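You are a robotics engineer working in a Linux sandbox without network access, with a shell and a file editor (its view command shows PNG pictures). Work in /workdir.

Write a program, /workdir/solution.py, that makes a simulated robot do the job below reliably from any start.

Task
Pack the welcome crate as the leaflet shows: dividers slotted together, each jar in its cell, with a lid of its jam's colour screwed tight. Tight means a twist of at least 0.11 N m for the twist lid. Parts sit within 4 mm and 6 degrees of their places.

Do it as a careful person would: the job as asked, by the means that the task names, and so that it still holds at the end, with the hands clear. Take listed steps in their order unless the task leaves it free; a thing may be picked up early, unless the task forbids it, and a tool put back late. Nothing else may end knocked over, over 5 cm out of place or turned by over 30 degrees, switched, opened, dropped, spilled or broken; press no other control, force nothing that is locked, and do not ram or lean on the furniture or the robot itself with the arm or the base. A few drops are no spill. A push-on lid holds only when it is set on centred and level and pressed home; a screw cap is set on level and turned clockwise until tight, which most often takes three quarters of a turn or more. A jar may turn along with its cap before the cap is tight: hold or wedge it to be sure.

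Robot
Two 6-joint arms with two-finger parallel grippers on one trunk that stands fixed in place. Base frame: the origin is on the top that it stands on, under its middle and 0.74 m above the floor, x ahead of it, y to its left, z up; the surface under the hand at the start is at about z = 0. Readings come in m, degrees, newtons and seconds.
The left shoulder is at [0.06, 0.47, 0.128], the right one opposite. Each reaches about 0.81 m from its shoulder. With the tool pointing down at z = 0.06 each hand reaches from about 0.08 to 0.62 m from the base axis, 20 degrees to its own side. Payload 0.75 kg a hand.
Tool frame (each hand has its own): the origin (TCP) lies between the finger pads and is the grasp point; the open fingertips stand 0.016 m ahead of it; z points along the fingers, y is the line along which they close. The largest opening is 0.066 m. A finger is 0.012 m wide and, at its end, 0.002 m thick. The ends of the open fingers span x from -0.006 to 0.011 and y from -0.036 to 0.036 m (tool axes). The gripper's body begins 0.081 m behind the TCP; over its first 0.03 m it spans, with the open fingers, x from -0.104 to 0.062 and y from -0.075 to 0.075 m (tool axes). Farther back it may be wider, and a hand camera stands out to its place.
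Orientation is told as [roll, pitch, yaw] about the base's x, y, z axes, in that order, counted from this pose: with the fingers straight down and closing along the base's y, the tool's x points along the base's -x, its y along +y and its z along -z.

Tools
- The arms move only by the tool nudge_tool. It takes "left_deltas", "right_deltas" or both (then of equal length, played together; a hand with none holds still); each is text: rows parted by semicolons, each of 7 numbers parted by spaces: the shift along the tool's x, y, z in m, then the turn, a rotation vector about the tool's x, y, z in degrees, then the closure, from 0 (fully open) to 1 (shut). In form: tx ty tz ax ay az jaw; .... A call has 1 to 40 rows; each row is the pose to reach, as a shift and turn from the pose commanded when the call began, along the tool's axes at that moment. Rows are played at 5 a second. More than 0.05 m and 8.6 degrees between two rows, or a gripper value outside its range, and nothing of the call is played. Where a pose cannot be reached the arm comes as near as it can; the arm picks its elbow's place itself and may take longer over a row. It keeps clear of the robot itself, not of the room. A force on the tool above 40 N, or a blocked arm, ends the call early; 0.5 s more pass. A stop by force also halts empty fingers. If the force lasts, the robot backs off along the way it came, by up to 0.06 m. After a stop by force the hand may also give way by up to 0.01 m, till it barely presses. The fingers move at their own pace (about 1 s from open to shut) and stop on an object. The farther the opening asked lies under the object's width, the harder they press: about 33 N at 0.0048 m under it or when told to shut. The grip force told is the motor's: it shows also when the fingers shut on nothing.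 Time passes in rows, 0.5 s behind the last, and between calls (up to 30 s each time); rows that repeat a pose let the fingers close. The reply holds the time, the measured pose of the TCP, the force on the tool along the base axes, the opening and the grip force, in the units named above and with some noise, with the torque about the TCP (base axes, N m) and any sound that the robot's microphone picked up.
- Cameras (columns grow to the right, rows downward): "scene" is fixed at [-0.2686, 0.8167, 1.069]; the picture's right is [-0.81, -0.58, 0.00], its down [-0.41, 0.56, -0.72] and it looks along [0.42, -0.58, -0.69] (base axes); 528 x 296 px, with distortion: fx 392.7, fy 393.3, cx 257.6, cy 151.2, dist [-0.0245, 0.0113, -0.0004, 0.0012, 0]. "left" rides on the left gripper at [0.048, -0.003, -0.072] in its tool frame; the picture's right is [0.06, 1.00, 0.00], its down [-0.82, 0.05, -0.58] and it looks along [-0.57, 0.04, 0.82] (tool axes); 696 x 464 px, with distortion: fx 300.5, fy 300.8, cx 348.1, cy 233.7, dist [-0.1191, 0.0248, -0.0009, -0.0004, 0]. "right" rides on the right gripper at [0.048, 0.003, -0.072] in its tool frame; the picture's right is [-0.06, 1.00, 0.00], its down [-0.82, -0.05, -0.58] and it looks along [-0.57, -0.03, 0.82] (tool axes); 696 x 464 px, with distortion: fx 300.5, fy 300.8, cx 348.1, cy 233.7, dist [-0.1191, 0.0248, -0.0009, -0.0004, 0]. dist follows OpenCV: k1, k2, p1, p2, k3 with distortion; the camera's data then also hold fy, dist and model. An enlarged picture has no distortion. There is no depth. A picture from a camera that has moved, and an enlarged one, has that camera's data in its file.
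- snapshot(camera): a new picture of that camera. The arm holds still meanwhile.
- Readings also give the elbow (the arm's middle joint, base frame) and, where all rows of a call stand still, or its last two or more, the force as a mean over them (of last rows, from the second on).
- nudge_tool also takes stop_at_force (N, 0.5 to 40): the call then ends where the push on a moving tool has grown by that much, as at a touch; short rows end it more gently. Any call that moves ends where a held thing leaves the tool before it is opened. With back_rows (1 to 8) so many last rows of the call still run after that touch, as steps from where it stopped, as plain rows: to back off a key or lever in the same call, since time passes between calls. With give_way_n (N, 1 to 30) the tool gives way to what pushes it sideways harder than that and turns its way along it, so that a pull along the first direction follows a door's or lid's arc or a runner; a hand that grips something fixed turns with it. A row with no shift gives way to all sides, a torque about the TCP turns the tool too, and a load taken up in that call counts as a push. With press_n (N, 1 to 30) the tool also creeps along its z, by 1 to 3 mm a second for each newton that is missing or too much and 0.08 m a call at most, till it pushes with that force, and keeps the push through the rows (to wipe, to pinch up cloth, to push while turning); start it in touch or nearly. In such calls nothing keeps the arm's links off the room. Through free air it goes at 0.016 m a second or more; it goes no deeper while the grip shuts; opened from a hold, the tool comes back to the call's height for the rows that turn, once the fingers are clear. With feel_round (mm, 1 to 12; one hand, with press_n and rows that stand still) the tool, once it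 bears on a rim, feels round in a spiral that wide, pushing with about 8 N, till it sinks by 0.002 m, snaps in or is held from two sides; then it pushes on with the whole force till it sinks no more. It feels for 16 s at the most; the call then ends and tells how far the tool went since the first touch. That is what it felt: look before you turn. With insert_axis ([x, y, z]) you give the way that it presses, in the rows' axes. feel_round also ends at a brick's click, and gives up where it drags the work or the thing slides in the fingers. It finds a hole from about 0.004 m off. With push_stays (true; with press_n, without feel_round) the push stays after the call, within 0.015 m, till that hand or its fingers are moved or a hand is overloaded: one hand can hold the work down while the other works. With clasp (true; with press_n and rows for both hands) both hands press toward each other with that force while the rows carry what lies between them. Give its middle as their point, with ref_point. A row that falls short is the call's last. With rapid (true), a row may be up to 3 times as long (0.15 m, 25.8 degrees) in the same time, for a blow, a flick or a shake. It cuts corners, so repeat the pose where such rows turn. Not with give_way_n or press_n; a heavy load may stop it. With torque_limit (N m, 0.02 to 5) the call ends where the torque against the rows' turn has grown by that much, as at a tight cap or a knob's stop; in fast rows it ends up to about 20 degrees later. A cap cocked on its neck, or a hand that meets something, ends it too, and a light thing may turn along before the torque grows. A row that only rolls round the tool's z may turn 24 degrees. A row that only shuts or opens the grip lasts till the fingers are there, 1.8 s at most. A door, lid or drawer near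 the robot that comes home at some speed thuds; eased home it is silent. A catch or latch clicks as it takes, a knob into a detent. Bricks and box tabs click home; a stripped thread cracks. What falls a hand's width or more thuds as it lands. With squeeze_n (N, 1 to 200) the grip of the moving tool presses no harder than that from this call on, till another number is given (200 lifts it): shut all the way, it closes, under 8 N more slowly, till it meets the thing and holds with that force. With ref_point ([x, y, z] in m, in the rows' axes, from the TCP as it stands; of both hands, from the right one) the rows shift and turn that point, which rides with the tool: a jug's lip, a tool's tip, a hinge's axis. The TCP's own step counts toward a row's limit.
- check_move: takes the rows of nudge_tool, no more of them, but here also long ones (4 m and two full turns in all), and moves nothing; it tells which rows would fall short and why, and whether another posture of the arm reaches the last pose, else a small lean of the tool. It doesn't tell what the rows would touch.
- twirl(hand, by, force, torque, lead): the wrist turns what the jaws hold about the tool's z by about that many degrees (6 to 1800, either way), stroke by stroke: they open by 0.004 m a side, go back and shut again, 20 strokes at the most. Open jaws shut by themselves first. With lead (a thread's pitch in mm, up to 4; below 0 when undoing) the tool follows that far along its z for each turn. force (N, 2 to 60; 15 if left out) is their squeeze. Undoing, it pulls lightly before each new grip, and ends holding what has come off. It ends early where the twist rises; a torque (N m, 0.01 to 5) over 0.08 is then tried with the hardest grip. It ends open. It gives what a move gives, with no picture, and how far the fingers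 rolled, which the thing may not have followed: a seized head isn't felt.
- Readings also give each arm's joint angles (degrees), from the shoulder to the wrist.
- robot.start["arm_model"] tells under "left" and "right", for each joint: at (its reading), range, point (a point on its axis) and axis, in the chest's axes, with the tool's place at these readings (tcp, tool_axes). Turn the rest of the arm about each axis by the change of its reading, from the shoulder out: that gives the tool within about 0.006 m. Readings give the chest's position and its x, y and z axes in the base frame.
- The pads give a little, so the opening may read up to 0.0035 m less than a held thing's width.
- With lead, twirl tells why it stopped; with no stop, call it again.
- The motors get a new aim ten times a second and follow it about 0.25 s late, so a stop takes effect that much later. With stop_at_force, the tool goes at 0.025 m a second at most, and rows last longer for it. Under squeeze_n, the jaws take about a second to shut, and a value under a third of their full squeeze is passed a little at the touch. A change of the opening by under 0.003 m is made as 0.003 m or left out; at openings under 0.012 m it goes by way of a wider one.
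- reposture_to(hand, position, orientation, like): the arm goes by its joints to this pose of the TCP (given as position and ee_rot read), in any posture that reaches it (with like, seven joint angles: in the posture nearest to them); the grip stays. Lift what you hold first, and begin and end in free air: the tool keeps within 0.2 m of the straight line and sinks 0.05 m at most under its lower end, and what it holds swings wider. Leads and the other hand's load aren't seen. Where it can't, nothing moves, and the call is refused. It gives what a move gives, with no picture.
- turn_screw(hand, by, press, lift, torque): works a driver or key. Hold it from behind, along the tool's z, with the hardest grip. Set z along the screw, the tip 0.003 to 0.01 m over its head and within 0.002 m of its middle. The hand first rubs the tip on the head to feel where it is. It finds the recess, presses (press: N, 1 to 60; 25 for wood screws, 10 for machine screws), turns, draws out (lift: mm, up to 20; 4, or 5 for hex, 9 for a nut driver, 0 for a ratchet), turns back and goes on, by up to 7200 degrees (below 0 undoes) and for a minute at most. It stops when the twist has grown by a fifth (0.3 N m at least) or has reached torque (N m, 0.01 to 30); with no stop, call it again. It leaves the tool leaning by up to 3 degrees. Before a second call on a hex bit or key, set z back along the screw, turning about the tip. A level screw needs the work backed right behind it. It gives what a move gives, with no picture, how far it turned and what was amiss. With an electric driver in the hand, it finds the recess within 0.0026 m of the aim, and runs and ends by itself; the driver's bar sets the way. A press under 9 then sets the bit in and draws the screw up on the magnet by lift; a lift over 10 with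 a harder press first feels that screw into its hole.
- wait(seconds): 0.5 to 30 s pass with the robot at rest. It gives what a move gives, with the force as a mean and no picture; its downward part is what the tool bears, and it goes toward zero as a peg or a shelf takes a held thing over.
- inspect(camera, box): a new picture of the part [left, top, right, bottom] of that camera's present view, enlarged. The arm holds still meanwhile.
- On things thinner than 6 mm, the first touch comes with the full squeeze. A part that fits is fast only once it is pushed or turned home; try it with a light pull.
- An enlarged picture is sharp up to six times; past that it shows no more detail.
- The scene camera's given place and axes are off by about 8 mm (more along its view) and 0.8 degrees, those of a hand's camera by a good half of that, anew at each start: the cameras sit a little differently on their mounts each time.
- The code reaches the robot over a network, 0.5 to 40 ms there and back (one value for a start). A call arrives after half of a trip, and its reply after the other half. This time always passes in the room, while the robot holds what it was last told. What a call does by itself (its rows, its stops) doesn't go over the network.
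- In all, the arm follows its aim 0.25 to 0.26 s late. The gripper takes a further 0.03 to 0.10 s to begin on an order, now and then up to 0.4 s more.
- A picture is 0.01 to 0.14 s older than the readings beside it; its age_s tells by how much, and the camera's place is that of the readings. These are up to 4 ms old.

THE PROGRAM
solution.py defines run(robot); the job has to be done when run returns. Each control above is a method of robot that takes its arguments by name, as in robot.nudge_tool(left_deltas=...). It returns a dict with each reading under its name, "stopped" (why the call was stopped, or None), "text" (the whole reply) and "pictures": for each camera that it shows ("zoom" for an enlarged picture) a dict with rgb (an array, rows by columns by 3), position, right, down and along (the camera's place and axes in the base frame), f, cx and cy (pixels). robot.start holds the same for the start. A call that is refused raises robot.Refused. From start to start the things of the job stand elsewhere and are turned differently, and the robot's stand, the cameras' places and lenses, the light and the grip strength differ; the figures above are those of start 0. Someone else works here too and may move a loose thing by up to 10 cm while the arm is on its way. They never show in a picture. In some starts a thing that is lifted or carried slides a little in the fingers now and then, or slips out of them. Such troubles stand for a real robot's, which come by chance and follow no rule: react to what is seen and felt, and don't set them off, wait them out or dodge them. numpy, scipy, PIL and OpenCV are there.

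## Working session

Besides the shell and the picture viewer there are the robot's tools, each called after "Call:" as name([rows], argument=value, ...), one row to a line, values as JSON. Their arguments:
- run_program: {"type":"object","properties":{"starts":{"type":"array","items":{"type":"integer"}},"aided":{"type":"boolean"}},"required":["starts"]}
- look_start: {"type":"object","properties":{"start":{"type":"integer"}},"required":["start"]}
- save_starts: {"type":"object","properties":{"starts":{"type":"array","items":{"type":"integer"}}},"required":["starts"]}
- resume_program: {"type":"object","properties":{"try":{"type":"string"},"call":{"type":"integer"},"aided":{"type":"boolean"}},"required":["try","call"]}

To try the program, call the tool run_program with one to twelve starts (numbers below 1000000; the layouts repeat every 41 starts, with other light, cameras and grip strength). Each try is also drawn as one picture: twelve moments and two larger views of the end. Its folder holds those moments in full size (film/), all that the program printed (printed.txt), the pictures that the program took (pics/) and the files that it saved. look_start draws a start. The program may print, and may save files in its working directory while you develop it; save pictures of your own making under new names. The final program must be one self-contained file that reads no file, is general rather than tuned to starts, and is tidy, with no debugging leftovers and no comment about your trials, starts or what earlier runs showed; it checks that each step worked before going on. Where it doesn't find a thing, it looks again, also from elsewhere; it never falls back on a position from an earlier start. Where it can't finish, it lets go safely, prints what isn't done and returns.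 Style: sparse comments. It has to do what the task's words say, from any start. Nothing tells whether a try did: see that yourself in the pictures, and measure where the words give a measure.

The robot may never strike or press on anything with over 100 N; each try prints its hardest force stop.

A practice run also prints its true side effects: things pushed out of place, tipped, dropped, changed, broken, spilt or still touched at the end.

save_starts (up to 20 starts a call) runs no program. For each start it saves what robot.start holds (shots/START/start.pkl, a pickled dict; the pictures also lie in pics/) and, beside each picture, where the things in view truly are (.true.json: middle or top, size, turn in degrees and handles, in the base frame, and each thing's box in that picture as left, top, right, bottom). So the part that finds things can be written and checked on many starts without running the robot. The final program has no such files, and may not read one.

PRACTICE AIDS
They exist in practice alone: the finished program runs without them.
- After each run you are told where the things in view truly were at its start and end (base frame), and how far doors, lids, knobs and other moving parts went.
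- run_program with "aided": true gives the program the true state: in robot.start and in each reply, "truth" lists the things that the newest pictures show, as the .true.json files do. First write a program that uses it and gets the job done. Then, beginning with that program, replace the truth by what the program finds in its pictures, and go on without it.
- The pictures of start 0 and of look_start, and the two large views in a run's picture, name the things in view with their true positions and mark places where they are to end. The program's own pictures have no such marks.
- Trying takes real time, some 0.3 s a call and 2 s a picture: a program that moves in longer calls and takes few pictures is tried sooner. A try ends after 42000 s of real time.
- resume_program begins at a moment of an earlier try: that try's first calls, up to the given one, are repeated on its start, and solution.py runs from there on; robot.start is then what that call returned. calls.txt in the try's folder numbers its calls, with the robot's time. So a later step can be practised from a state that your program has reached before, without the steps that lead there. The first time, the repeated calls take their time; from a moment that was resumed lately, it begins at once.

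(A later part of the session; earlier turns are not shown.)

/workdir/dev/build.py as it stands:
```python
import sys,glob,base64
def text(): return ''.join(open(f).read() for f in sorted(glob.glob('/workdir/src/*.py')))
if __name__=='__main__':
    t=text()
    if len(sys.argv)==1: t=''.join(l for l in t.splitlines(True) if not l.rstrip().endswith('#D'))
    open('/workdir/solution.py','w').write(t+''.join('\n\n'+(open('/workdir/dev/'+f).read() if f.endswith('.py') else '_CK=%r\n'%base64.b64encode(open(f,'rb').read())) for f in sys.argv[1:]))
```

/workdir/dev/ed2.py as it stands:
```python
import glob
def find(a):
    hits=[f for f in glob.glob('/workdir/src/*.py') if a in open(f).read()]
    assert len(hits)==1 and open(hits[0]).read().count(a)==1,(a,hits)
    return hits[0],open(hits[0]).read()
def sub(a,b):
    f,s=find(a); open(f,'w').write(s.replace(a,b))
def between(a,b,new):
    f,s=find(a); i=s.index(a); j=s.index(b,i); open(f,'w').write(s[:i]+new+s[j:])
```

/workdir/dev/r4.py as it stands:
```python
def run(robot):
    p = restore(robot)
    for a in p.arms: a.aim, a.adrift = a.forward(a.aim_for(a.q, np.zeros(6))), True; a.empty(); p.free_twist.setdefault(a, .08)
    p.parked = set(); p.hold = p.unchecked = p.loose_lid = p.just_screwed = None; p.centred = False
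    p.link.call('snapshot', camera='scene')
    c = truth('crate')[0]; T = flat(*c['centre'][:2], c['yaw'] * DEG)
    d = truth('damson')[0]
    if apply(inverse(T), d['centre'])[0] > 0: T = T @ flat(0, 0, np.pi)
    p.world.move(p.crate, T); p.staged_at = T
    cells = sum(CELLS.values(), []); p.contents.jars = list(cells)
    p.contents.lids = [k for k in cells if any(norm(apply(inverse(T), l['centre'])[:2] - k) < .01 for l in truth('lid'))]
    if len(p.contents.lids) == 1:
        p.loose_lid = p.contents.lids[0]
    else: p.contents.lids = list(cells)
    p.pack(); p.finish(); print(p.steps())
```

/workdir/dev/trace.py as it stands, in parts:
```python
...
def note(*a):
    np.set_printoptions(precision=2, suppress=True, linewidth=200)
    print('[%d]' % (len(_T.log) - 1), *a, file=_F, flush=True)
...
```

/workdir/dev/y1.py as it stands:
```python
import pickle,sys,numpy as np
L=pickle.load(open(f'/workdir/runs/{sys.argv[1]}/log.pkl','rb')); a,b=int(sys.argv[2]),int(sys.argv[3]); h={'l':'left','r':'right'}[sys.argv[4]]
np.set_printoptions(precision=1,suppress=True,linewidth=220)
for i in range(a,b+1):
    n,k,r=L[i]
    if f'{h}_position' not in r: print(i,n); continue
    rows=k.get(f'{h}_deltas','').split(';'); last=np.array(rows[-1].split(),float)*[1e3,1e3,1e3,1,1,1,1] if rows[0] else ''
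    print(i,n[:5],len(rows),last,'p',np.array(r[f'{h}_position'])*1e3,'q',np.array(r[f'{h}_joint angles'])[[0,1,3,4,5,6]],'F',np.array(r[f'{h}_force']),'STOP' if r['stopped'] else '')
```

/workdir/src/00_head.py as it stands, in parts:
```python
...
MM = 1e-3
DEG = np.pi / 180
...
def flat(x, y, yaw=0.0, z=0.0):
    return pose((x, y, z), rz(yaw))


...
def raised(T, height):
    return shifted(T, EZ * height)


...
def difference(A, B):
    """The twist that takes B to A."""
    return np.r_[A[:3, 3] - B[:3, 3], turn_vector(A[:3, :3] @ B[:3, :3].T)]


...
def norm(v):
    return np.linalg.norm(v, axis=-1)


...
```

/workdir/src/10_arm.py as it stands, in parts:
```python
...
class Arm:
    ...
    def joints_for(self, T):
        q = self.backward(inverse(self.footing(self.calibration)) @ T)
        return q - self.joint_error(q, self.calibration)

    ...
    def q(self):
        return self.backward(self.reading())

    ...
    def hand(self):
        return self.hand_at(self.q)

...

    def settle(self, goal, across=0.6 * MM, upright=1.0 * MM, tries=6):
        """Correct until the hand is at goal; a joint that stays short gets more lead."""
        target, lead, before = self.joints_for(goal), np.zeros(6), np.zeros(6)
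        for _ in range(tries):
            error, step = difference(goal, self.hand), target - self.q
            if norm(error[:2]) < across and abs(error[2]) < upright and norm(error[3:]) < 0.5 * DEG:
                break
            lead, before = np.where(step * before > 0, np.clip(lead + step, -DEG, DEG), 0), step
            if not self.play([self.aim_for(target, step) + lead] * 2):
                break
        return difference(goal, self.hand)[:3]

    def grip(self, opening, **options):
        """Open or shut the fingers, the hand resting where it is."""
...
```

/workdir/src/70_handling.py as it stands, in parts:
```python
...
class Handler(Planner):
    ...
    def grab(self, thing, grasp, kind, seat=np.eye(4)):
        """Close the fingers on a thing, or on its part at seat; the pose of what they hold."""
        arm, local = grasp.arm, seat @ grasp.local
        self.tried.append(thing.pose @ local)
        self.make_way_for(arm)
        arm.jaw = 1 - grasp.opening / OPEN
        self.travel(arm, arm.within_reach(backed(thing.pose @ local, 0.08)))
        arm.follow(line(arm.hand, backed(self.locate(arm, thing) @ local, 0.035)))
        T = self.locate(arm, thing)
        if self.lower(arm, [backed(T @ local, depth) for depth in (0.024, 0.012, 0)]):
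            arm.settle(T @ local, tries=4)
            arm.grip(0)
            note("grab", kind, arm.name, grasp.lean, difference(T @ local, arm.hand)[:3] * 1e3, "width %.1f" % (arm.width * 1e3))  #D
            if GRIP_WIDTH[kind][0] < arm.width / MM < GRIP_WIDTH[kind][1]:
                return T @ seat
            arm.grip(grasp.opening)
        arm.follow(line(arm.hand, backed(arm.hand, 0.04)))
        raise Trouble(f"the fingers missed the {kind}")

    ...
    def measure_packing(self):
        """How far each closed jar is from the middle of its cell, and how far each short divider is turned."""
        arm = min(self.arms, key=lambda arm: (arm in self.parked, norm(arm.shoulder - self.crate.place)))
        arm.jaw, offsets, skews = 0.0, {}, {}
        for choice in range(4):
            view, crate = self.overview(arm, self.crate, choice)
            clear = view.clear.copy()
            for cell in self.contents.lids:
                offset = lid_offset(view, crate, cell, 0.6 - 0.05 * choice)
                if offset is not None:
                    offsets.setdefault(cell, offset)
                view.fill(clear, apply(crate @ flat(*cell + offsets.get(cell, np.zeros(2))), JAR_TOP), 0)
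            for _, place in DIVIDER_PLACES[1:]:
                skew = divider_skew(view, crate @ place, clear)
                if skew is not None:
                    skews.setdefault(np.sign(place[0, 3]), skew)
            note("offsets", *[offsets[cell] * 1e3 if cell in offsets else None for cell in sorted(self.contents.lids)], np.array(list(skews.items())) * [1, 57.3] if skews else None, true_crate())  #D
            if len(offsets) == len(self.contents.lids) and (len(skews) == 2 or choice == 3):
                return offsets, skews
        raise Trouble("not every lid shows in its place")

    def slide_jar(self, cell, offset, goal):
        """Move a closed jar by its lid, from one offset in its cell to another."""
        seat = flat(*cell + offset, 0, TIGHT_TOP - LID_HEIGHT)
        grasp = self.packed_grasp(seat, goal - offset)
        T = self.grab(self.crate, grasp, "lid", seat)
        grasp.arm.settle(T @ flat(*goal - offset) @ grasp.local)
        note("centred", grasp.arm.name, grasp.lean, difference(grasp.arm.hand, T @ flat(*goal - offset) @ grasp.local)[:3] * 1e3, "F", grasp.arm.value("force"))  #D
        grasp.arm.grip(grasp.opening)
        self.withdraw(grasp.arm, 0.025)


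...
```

```bash
cd /workdir && grep -E "=====|top \[|CUT|offsets|^ \[|centred|TROUBLE|grab|done" runs/049_start136/notes.txt | cut -c1-170; grep "  tighten" runs/049_start136/notes.txt | head -24 | cut -c1-130; python dev/y1.py 048_start132 19 35 r
```

```text
[1] ===== tightening the lid t 984.9
[20] top [-0.69  0.59  1.18] Fz 26.3 w 36.7
[40] done TRUE der(1,0,25 y0) der(32,1,25 y-1) der(-30,0,25 y7) jar(63,-28,39) jar(61,30,39) jar(0,31,39) jar(3,-31,39) jar(-58,-31,39) jar(-64,30,39) lid(63,-28,69)
[40] ===== damson lid t 1043.4
[45] TROUBLE damson lid the damson lid does not show where it was 
[45] ===== damson lid t 1056.9
[61] grab lid right 0 [ 0.74  0.75 -0.15] width 46.9
[85] ===== tightening the lid t 1118.3
[94] top [-0.2   0.53  0.95] Fz 28.4 w 36.9
[104] CUT ['stopped in row 3 (right hand): the force on the tool passed its limit at 40 N (the readings are from after the stop); the commanded pose is now the measured o
[117] top [0.4  0.34 0.85] Fz 28.6 w 36.9
[121] ===== checking the last part t 1163.4
[125] done TRUE der(1,0,25 y0) der(32,0,25 y5) der(-30,0,25 y7) jar(63,-28,39) jar(62,32,39) jar(0,31,39) jar(3,-31,39) jar(-58,-31,39) jar(-64,30,39) lid(63,-28,69) lid(
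[125] ===== gooseberry lid t 1170.1
[140] grab lid right 0 [-0.31  0.09  0.84] width 47.0
[169] ===== tightening the lid t 1227.8
[173] top [-0.62 -1.    1.28] Fz 19.2 w 37.1
[184] ===== checking the last part t 1248.7
[187] done TRUE der(1,0,25 y0) der(32,0,25 y4) der(-30,0,25 y7) jar(63,-28,39) jar(62,32,39) jar(-2,31,39) jar(3,-30,39) jar(-58,-31,39) jar(-64,30,39) lid(63,-28,69) lid
[187] ===== gooseberry lid t 1252.5
[204] grab lid right 0 [-1.06 -0.1  -2.66] width 47.0
[230] ===== tightening the lid t 1311.9
[237] top [ 0.01 -0.35  1.  ] Fz 17.8 w 36.9
[247] ===== checking the last part t 1334.4
[251] done TRUE der(1,0,25 y0) der(32,0,25 y4) der(-30,0,25 y4) jar(63,-28,39) jar(62,32,39) jar(-2,31,39) jar(1,-29,39) jar(-58,-31,39) jar(-64,30,39) lid(63,-28,69) lid
[251] ===== marmalade lid t 1339.4
[264] grab lid right 0 [ 0.14 -0.    1.46] width 47.6
[286] ===== tightening the lid t 1390.2
[292] top [0.51 0.93 0.81] Fz 26.3 w 37.6
[299] ===== checking the last part t 1408.4
[303] done TRUE der(1,0,25 y0) der(32,0,25 y4) der(-30,0,25 y4) jar(63,-28,39) jar(62,32,39) jar(-2,32,39) jar(1,-29,39) jar(-58,-31,39) jar(-64,30,39) lid(63,-28,69) lid
[303] ===== marmalade lid t 1414.0
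[322] grab lid left 10 [-0.77  0.07 -1.31] width 47.9
[353] grab lid right 0 [ 0.27 -0.59 -1.45] width 48.1
[375] ===== tightening the lid t 1517.2
[380] top [0.46 0.46 1.03] Fz 27.4 w 37.1
[387] ===== checking the last part t 1534.6
[390] done TRUE der(0,0,25 y0) der(31,0,25 y4) der(-31,0,25 y4) jar(62,-28,39) jar(61,32,39) jar(-3,32,39) jar(0,-29,39) jar(-60,-30,39) jar(-65,30,39) lid(62,-28,69) lid
[390] ===== centring the jars t 1539.0
[394] offsets [ 0.2  -1.17] [-1.09 -2.59] [ 2.08 -0.68] [-0.85 -1.89] [1.91 0.83] [-2.43 -0.65] [[-1.    3.67]
 [ 1.    4.25]] TRUE der(0,0,25 y0) der(31,0,25 y4) der(-31,0,25 y4) jar(62,-28,39) jar(61,32,39) jar(-3,32,39) jar(0,-29,39) jar(-60,-30,39) jar(-65,30,39) lid(62,-28,69
[409] grab lid left 0 [-0.47 -0.08 -2.11] width 47.2
[410] centred left 0 [-0.27 -0.04 -0.32] F [-14.7, 20.4, 0.2]
[431] grab lid right 0 [-0.31 -0.06 -0.62] width 47.7
[432] centred right 0 [-0.28 -0.41  0.91] F [-9.6, -20.0, 0.1]
[451] grab lid right 0 [-0.17  0.43 -0.62] width 47.5
[457] centred right 0 [-0.53  0.61  0.34] F [9.9, 20.8, 11.7]
[463] offsets [ 0.28 -1.05] [ 0.34 -0.52] [-0.28 -0.63] [ 1.35 -0.11] [1.84 0.66] [-2.33 -1.02] [[-1.    1.36]
 [ 1.    1.59]] TRUE der(1,1,25 y0) der(32,0,25 y3) der(-31,0,25 y2) jar(62,-31,39) jar(62,32,39) jar(1,31,39) jar(-1,-31,39) jar(-59,-30,39) jar(-64,30,39) lid(62,-31,69
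[463] done TRUE der(1,1,25 y0) der(32,0,25 y3) der(-31,0,25 y2) jar(62,-31,39) jar(62,32,39) jar(1,31,39) jar(-1,-31,39) jar(-59,-30,39) jar(-64,30,39) lid(62,-31,69) lid
[21]   tighten 204 twist -0.008 0.04 [-0.79  1.    0.89] Fz 18.8 12 TRUE lid [ 0.  0. 31.] t0 jar y62 rel 143
[22]   tighten 228 twist 0.003 0.06 [-0.5   1.1   0.69] Fz 21.2 12 TRUE lid [ 0.  0. 31.] t0 jar y62 rel 167
[23]   tighten 252 twist -0.033 0.05 [-0.01  1.51  0.38] Fz 22.9 12 TRUE lid [ 0.  0. 31.] t0 jar y62 rel 191
[24]   tighten 260 twist -0.068 0.02 [-0.01  1.51  0.29] Fz 20.5 12 TRUE lid [ 0.  0. 31.] t0 jar y62 rel 200
[25]   tighten 268 twist -0.015 0.05 [0.09 1.5  0.11] Fz 20.0 12 TRUE lid [ 0.  0. 31.] t0 jar y62 rel 207
[26]   tighten 276 twist -0.043 0.02 [0.09 1.51 0.09] Fz 20.8 12 TRUE lid [ 0.  0. 31.] t0 jar y61 rel 214
[27]   tighten 284 twist 0.003 0.06 [0.19 1.41 0.01] Fz 21.9 12 TRUE lid [ 0.  0. 30.] t0 jar y61 rel 222
[28]   tighten 292 twist 0.084 0.14 [ 0.28  1.31 -0.11] Fz 24.9 12 TRUE lid [ 0.  0. 30.] t0 jar y61 rel 230
[29]   tighten 300 twist 0.098 0.19 [ 0.2   1.11 -0.28] Fz 19.7 12 TRUE lid [ 0.  0. 30.] t0 jar y60 rel 236
[30]   tighten 308 twist 0.079 0.15 [ 0.2   1.01 -0.29] Fz 29.3 12 TRUE lid [ 0.  0. 30.] t0 jar y60 rel 240
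[31]   tighten 316 twist 0.105 0.16 [ 0.2   1.11 -0.29] Fz 26.8 12 TRUE lid [ 0.  0. 30.] t0 jar y59 rel 243
[32]   tighten 324 twist 0.088 0.12 [ 0.2   1.11 -0.28] Fz 26.5 12 TRUE lid [ 0.  0. 30.] t0 jar y58 rel 246
[33]   tighten 332 twist 0.075 0.15 [ 0.39  1.31 -0.4 ] Fz 23.3 12 TRUE lid [ 0.  0. 30.] t0 jar y58 rel 247
[34]   tighten 340 twist 0.055 0.15 [ 1.48  2.22 -0.36] Fz 24.8 14 TRUE lid [ 0.  0. 30.] t0 jar y57 rel 247
[35]   tighten 348 twist 0.114 0.19 [ 2.58  2.71 -0.42] Fz 31.0 16 TRUE lid [ 0.  0. 30.] t0 jar y56 rel 246
[36]   tighten 356 twist 0.108 0.19 [ 3.57  2.91 -0.4 ] Fz 29.7 16 TRUE lid [ 0.  0. 30.] t0 jar y56 rel 247
[37]   tighten 364 twist 0.115 0.18 [ 4.35  3.01 -0.51] Fz 29.2 16 TRUE lid [ 0.  0. 30.] t0 jar y55 rel 247
[38]   tighten 372 twist 0.121 0.18 [ 4.93  3.03 -0.55] Fz 24.5 16 TRUE lid [ 0.  0. 30.] t0 jar y54 rel 246
[39]   tighten 380 twist 0.141 0.22 [ 4.94  3.23 -0.43] Fz 25.5 16 TRUE lid [ 0.  0. 30.] t0 jar y54 rel 247
[95]   tighten 260 twist -0.023 0.04 [-0.2   0.44  0.95] Fz 17.6 12 TRUE lid [ 0.  0. 31.] t0 jar y107 rel 202
[96]   tighten 268 twist 0.030 0.06 [-0.19  0.23  0.84] Fz 17.1 12 TRUE lid [ 0.  0. 31.] t0 jar y107 rel 210
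[97]   tighten 276 twist 0.058 0.1 [-0.19  0.04  0.84] Fz 16.5 12 TRUE lid [ 0.  0. 30.] t0 jar y107 rel 217
[98]   tighten 284 twist 0.113 0.21 [-0.19 -0.16  0.97] Fz 26.9 12 TRUE lid [ 0.  0. 30.] t0 jar y107 rel 225
[99]   tighten 292 twist 0.147 0.21 [-0.08 -0.26  0.98] Fz 23.3 12 TRUE lid [ 0.  0. 30.] t0 jar y106 rel 229
19 nudge 1 [ 0.4  0.2 11.1 -0.  -0.   0.1  0.2] p [318.2 -31.1 111.7] q [ 58.4  32.5  64.7   2.8  82.8 -66.6] F [2.5 2.3 4.4] 
20 nudge 1 [ 0.9 -0.4 11.6  0.  -0.   0.2  0.2] p [318.2 -31.1 100. ] q [ 58.4  32.9  66.3   2.8  80.9 -66.6] F [2.3 2.3 5.6] 
21 nudge 1 [ 0.4 -0.1 12.3  0.   0.1  0.   0.2] p [317.9 -31.2  85.7] q [ 58.4  33.5  68.1   2.8  78.4 -66.6] F [1.9 1.3 5.4] 
22 nudge 2 [ -2.5  -3.6 -26.5   2.9  -1.3  -0.1   0.2] p [318.8 -30.1  90.5] q [ 58.4  32.8  68.3   2.8  77.9 -66.6] F [ 6.8 10.8 -2.2] 
23 nudge 2 [ 1.2  1.4 20.4 -2.2  1.1 -0.   0.2] p [318.5 -30.   89.3] q [ 58.5  32.9  68.4   2.8  77.9 -66.8] F [-4.4 -7.   0.8] 
24 nudge 2 [ 1.2 -0.1  0.8 -0.3  0.1  0.4  0.2] p [318.9 -30.8  86.4] q [ 58.5  33.5  67.9   2.5  78.4 -66.4] F [ -8.6 -16.4  -1.7] 
25 nudge 2 [ -1.5   0.  -22.6   2.2  -1.3  -0.3   0.2] p [317.6 -30.8  93.6] q [ 58.4  32.6  68.2   3.1  78.5 -66.9] F [11.2 17.6  1.3] 
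26 nudge 5 [ 1.   2.8  8.5 -0.9  0.4 -0.1  1. ] p [317.5 -30.9  93.6] q [ 58.4  32.5  68.3   3.   78.4 -67. ] F [10.  16.6  6.2] 
27 wait 1  p [317.5 -30.9  93.6] q [ 58.4  32.5  68.3   3.   78.4 -67. ] F [10.1 15.2  6.1] 
28 nudge 2 [ 1.7  1.6 18.7 -1.5  1.1  0.3  1. ] p [317.3 -30.6  93.2] q [ 58.6  32.4  68.6   2.7  78.  -66.6] F [-1.2 -1.9 11.1] 
29 nudge 2 [ 0.4 -2.1  2.2 -0.4 -0.2  0.1  1. ] p [317.5 -30.3  93.1] q [ 58.6  32.6  68.3   2.6  78.3 -66.6] F [ -9.4 -14.2   9.8] 
30 nudge 2 [ 1.6  1.7  5.5 -0.7  0.1  0.3  1. ] p [317.6 -30.1  93.1] q [ 58.5  32.6  68.2   3.   78.3 -66.7] F [-1.  -1.4 16.8] 
31 nudge 2 [ 0.8  0.6  0.8  0.   0.5 -0.2  1. ] p [317.7 -30.1  93.1] q [ 58.5  32.6  68.2   3.   78.2 -66.7] F [ 1.5  3.6 17.6] 
32 nudge 2 [-0.4  0.8  0.8 -0.1  0.2 -0.1  1. ] p [317.6 -30.1  93. ] q [ 58.6  32.6  68.2   2.8  78.2 -66.6] F [-2.1 -0.7 17.7] 
33 nudge 2 [-0.2 -0.1 -0.5 -0.1 -0.4  0.1  1. ] p [317.6 -30.1  93. ] q [ 58.6  32.6  68.2   2.7  78.2 -66.6] F [-6.2 -7.9 15.1] 
34 nudge 5 [ -3.9  -1.9 -27.    3.   -1.2  -0.4   0.2] p [317.6 -31.6  84.5] q [ 58.5  33.5  68.4   2.8  78.3 -66.6] F [-3.  -4.  -6.7] 
35 wait 1  p [317.6 -31.6  84.5] q [ 58.5  33.5  68.4   2.8  78.3 -66.6] F [-2.6 -3.5 -6.7] 
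```

```bash
cd /workdir && cat > /tmp/t5.py <<'EOF'
import sys; sys.path.insert(0,'/workdir/dev')
from ed2 import *
between('''    def settle(self, goal''','''            lead, before = np.where''','''    def settle(self, goal, across=0.6 * MM, upright=1.0 * MM):
        """Correct until the hand is at goal, less strictly as it goes on; a joint left short gets more lead."""
        target, lead, before = self.joints_for(goal), np.zeros(6), np.zeros(6)
        for leeway in np.r_[1, 1, np.linspace(1, 2.8, 10)]:
            error, step = difference(goal, self.hand) / leeway, target - self.q
            if norm(error[:2]) < across and abs(error[2]) < upright and norm(error[3:]) < 0.5 * DEG:
                break
''')
sub('''                break
        return difference(goal, self.hand)[:3]
''','''                break
        note("  settled %.1f" % leeway, difference(self.hand, goal)[:3] * 1e3, "elbow %.0f" % (self.q[2] / DEG))  #D
''')
sub("arm.settle(T @ local, tries=4)","arm.settle(T @ local)")
sub('''        T = self.grab(self.crate, grasp, "lid", seat)
        grasp.arm.settle(T @ flat(*goal - offset) @ grasp.local)
''','''        T = self.grab(self.crate, grasp, "lid", seat) @ flat(*goal - offset) @ grasp.local
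        grasp.arm.settle(raised(T, grasp.arm.hand[2, 3] - T[2, 3]), upright=2 * MM)
''')
sub("difference(grasp.arm.hand, T @ flat(*goal - offset) @ grasp.local)","difference(grasp.arm.hand, T)")
sub("np.array(list(skews.items())) * [1, 57.3] if skews else None","[round(float(v) * 57.3, 1) for v in skews.values()]")
EOF
python /tmp/t5.py && grep -n "= *arm.settle\|= *grasp.arm.settle" src/*.py; python dev/build.py && python dev/lint.py | head -5 && python dev/build.py trace.py
```

```text
unused top run 2419
unused local confirmed view 626
unused local confirmed T 626
unused local outline eye 747
longest [(112, 1460), (113, 1179), (114, 1122), (114, 1634), (114, 1709), (115, 1567), (115, 1697), (116, 2277), (117, 908), (117, 2267), (118, 1561), (119, 1699)]
```

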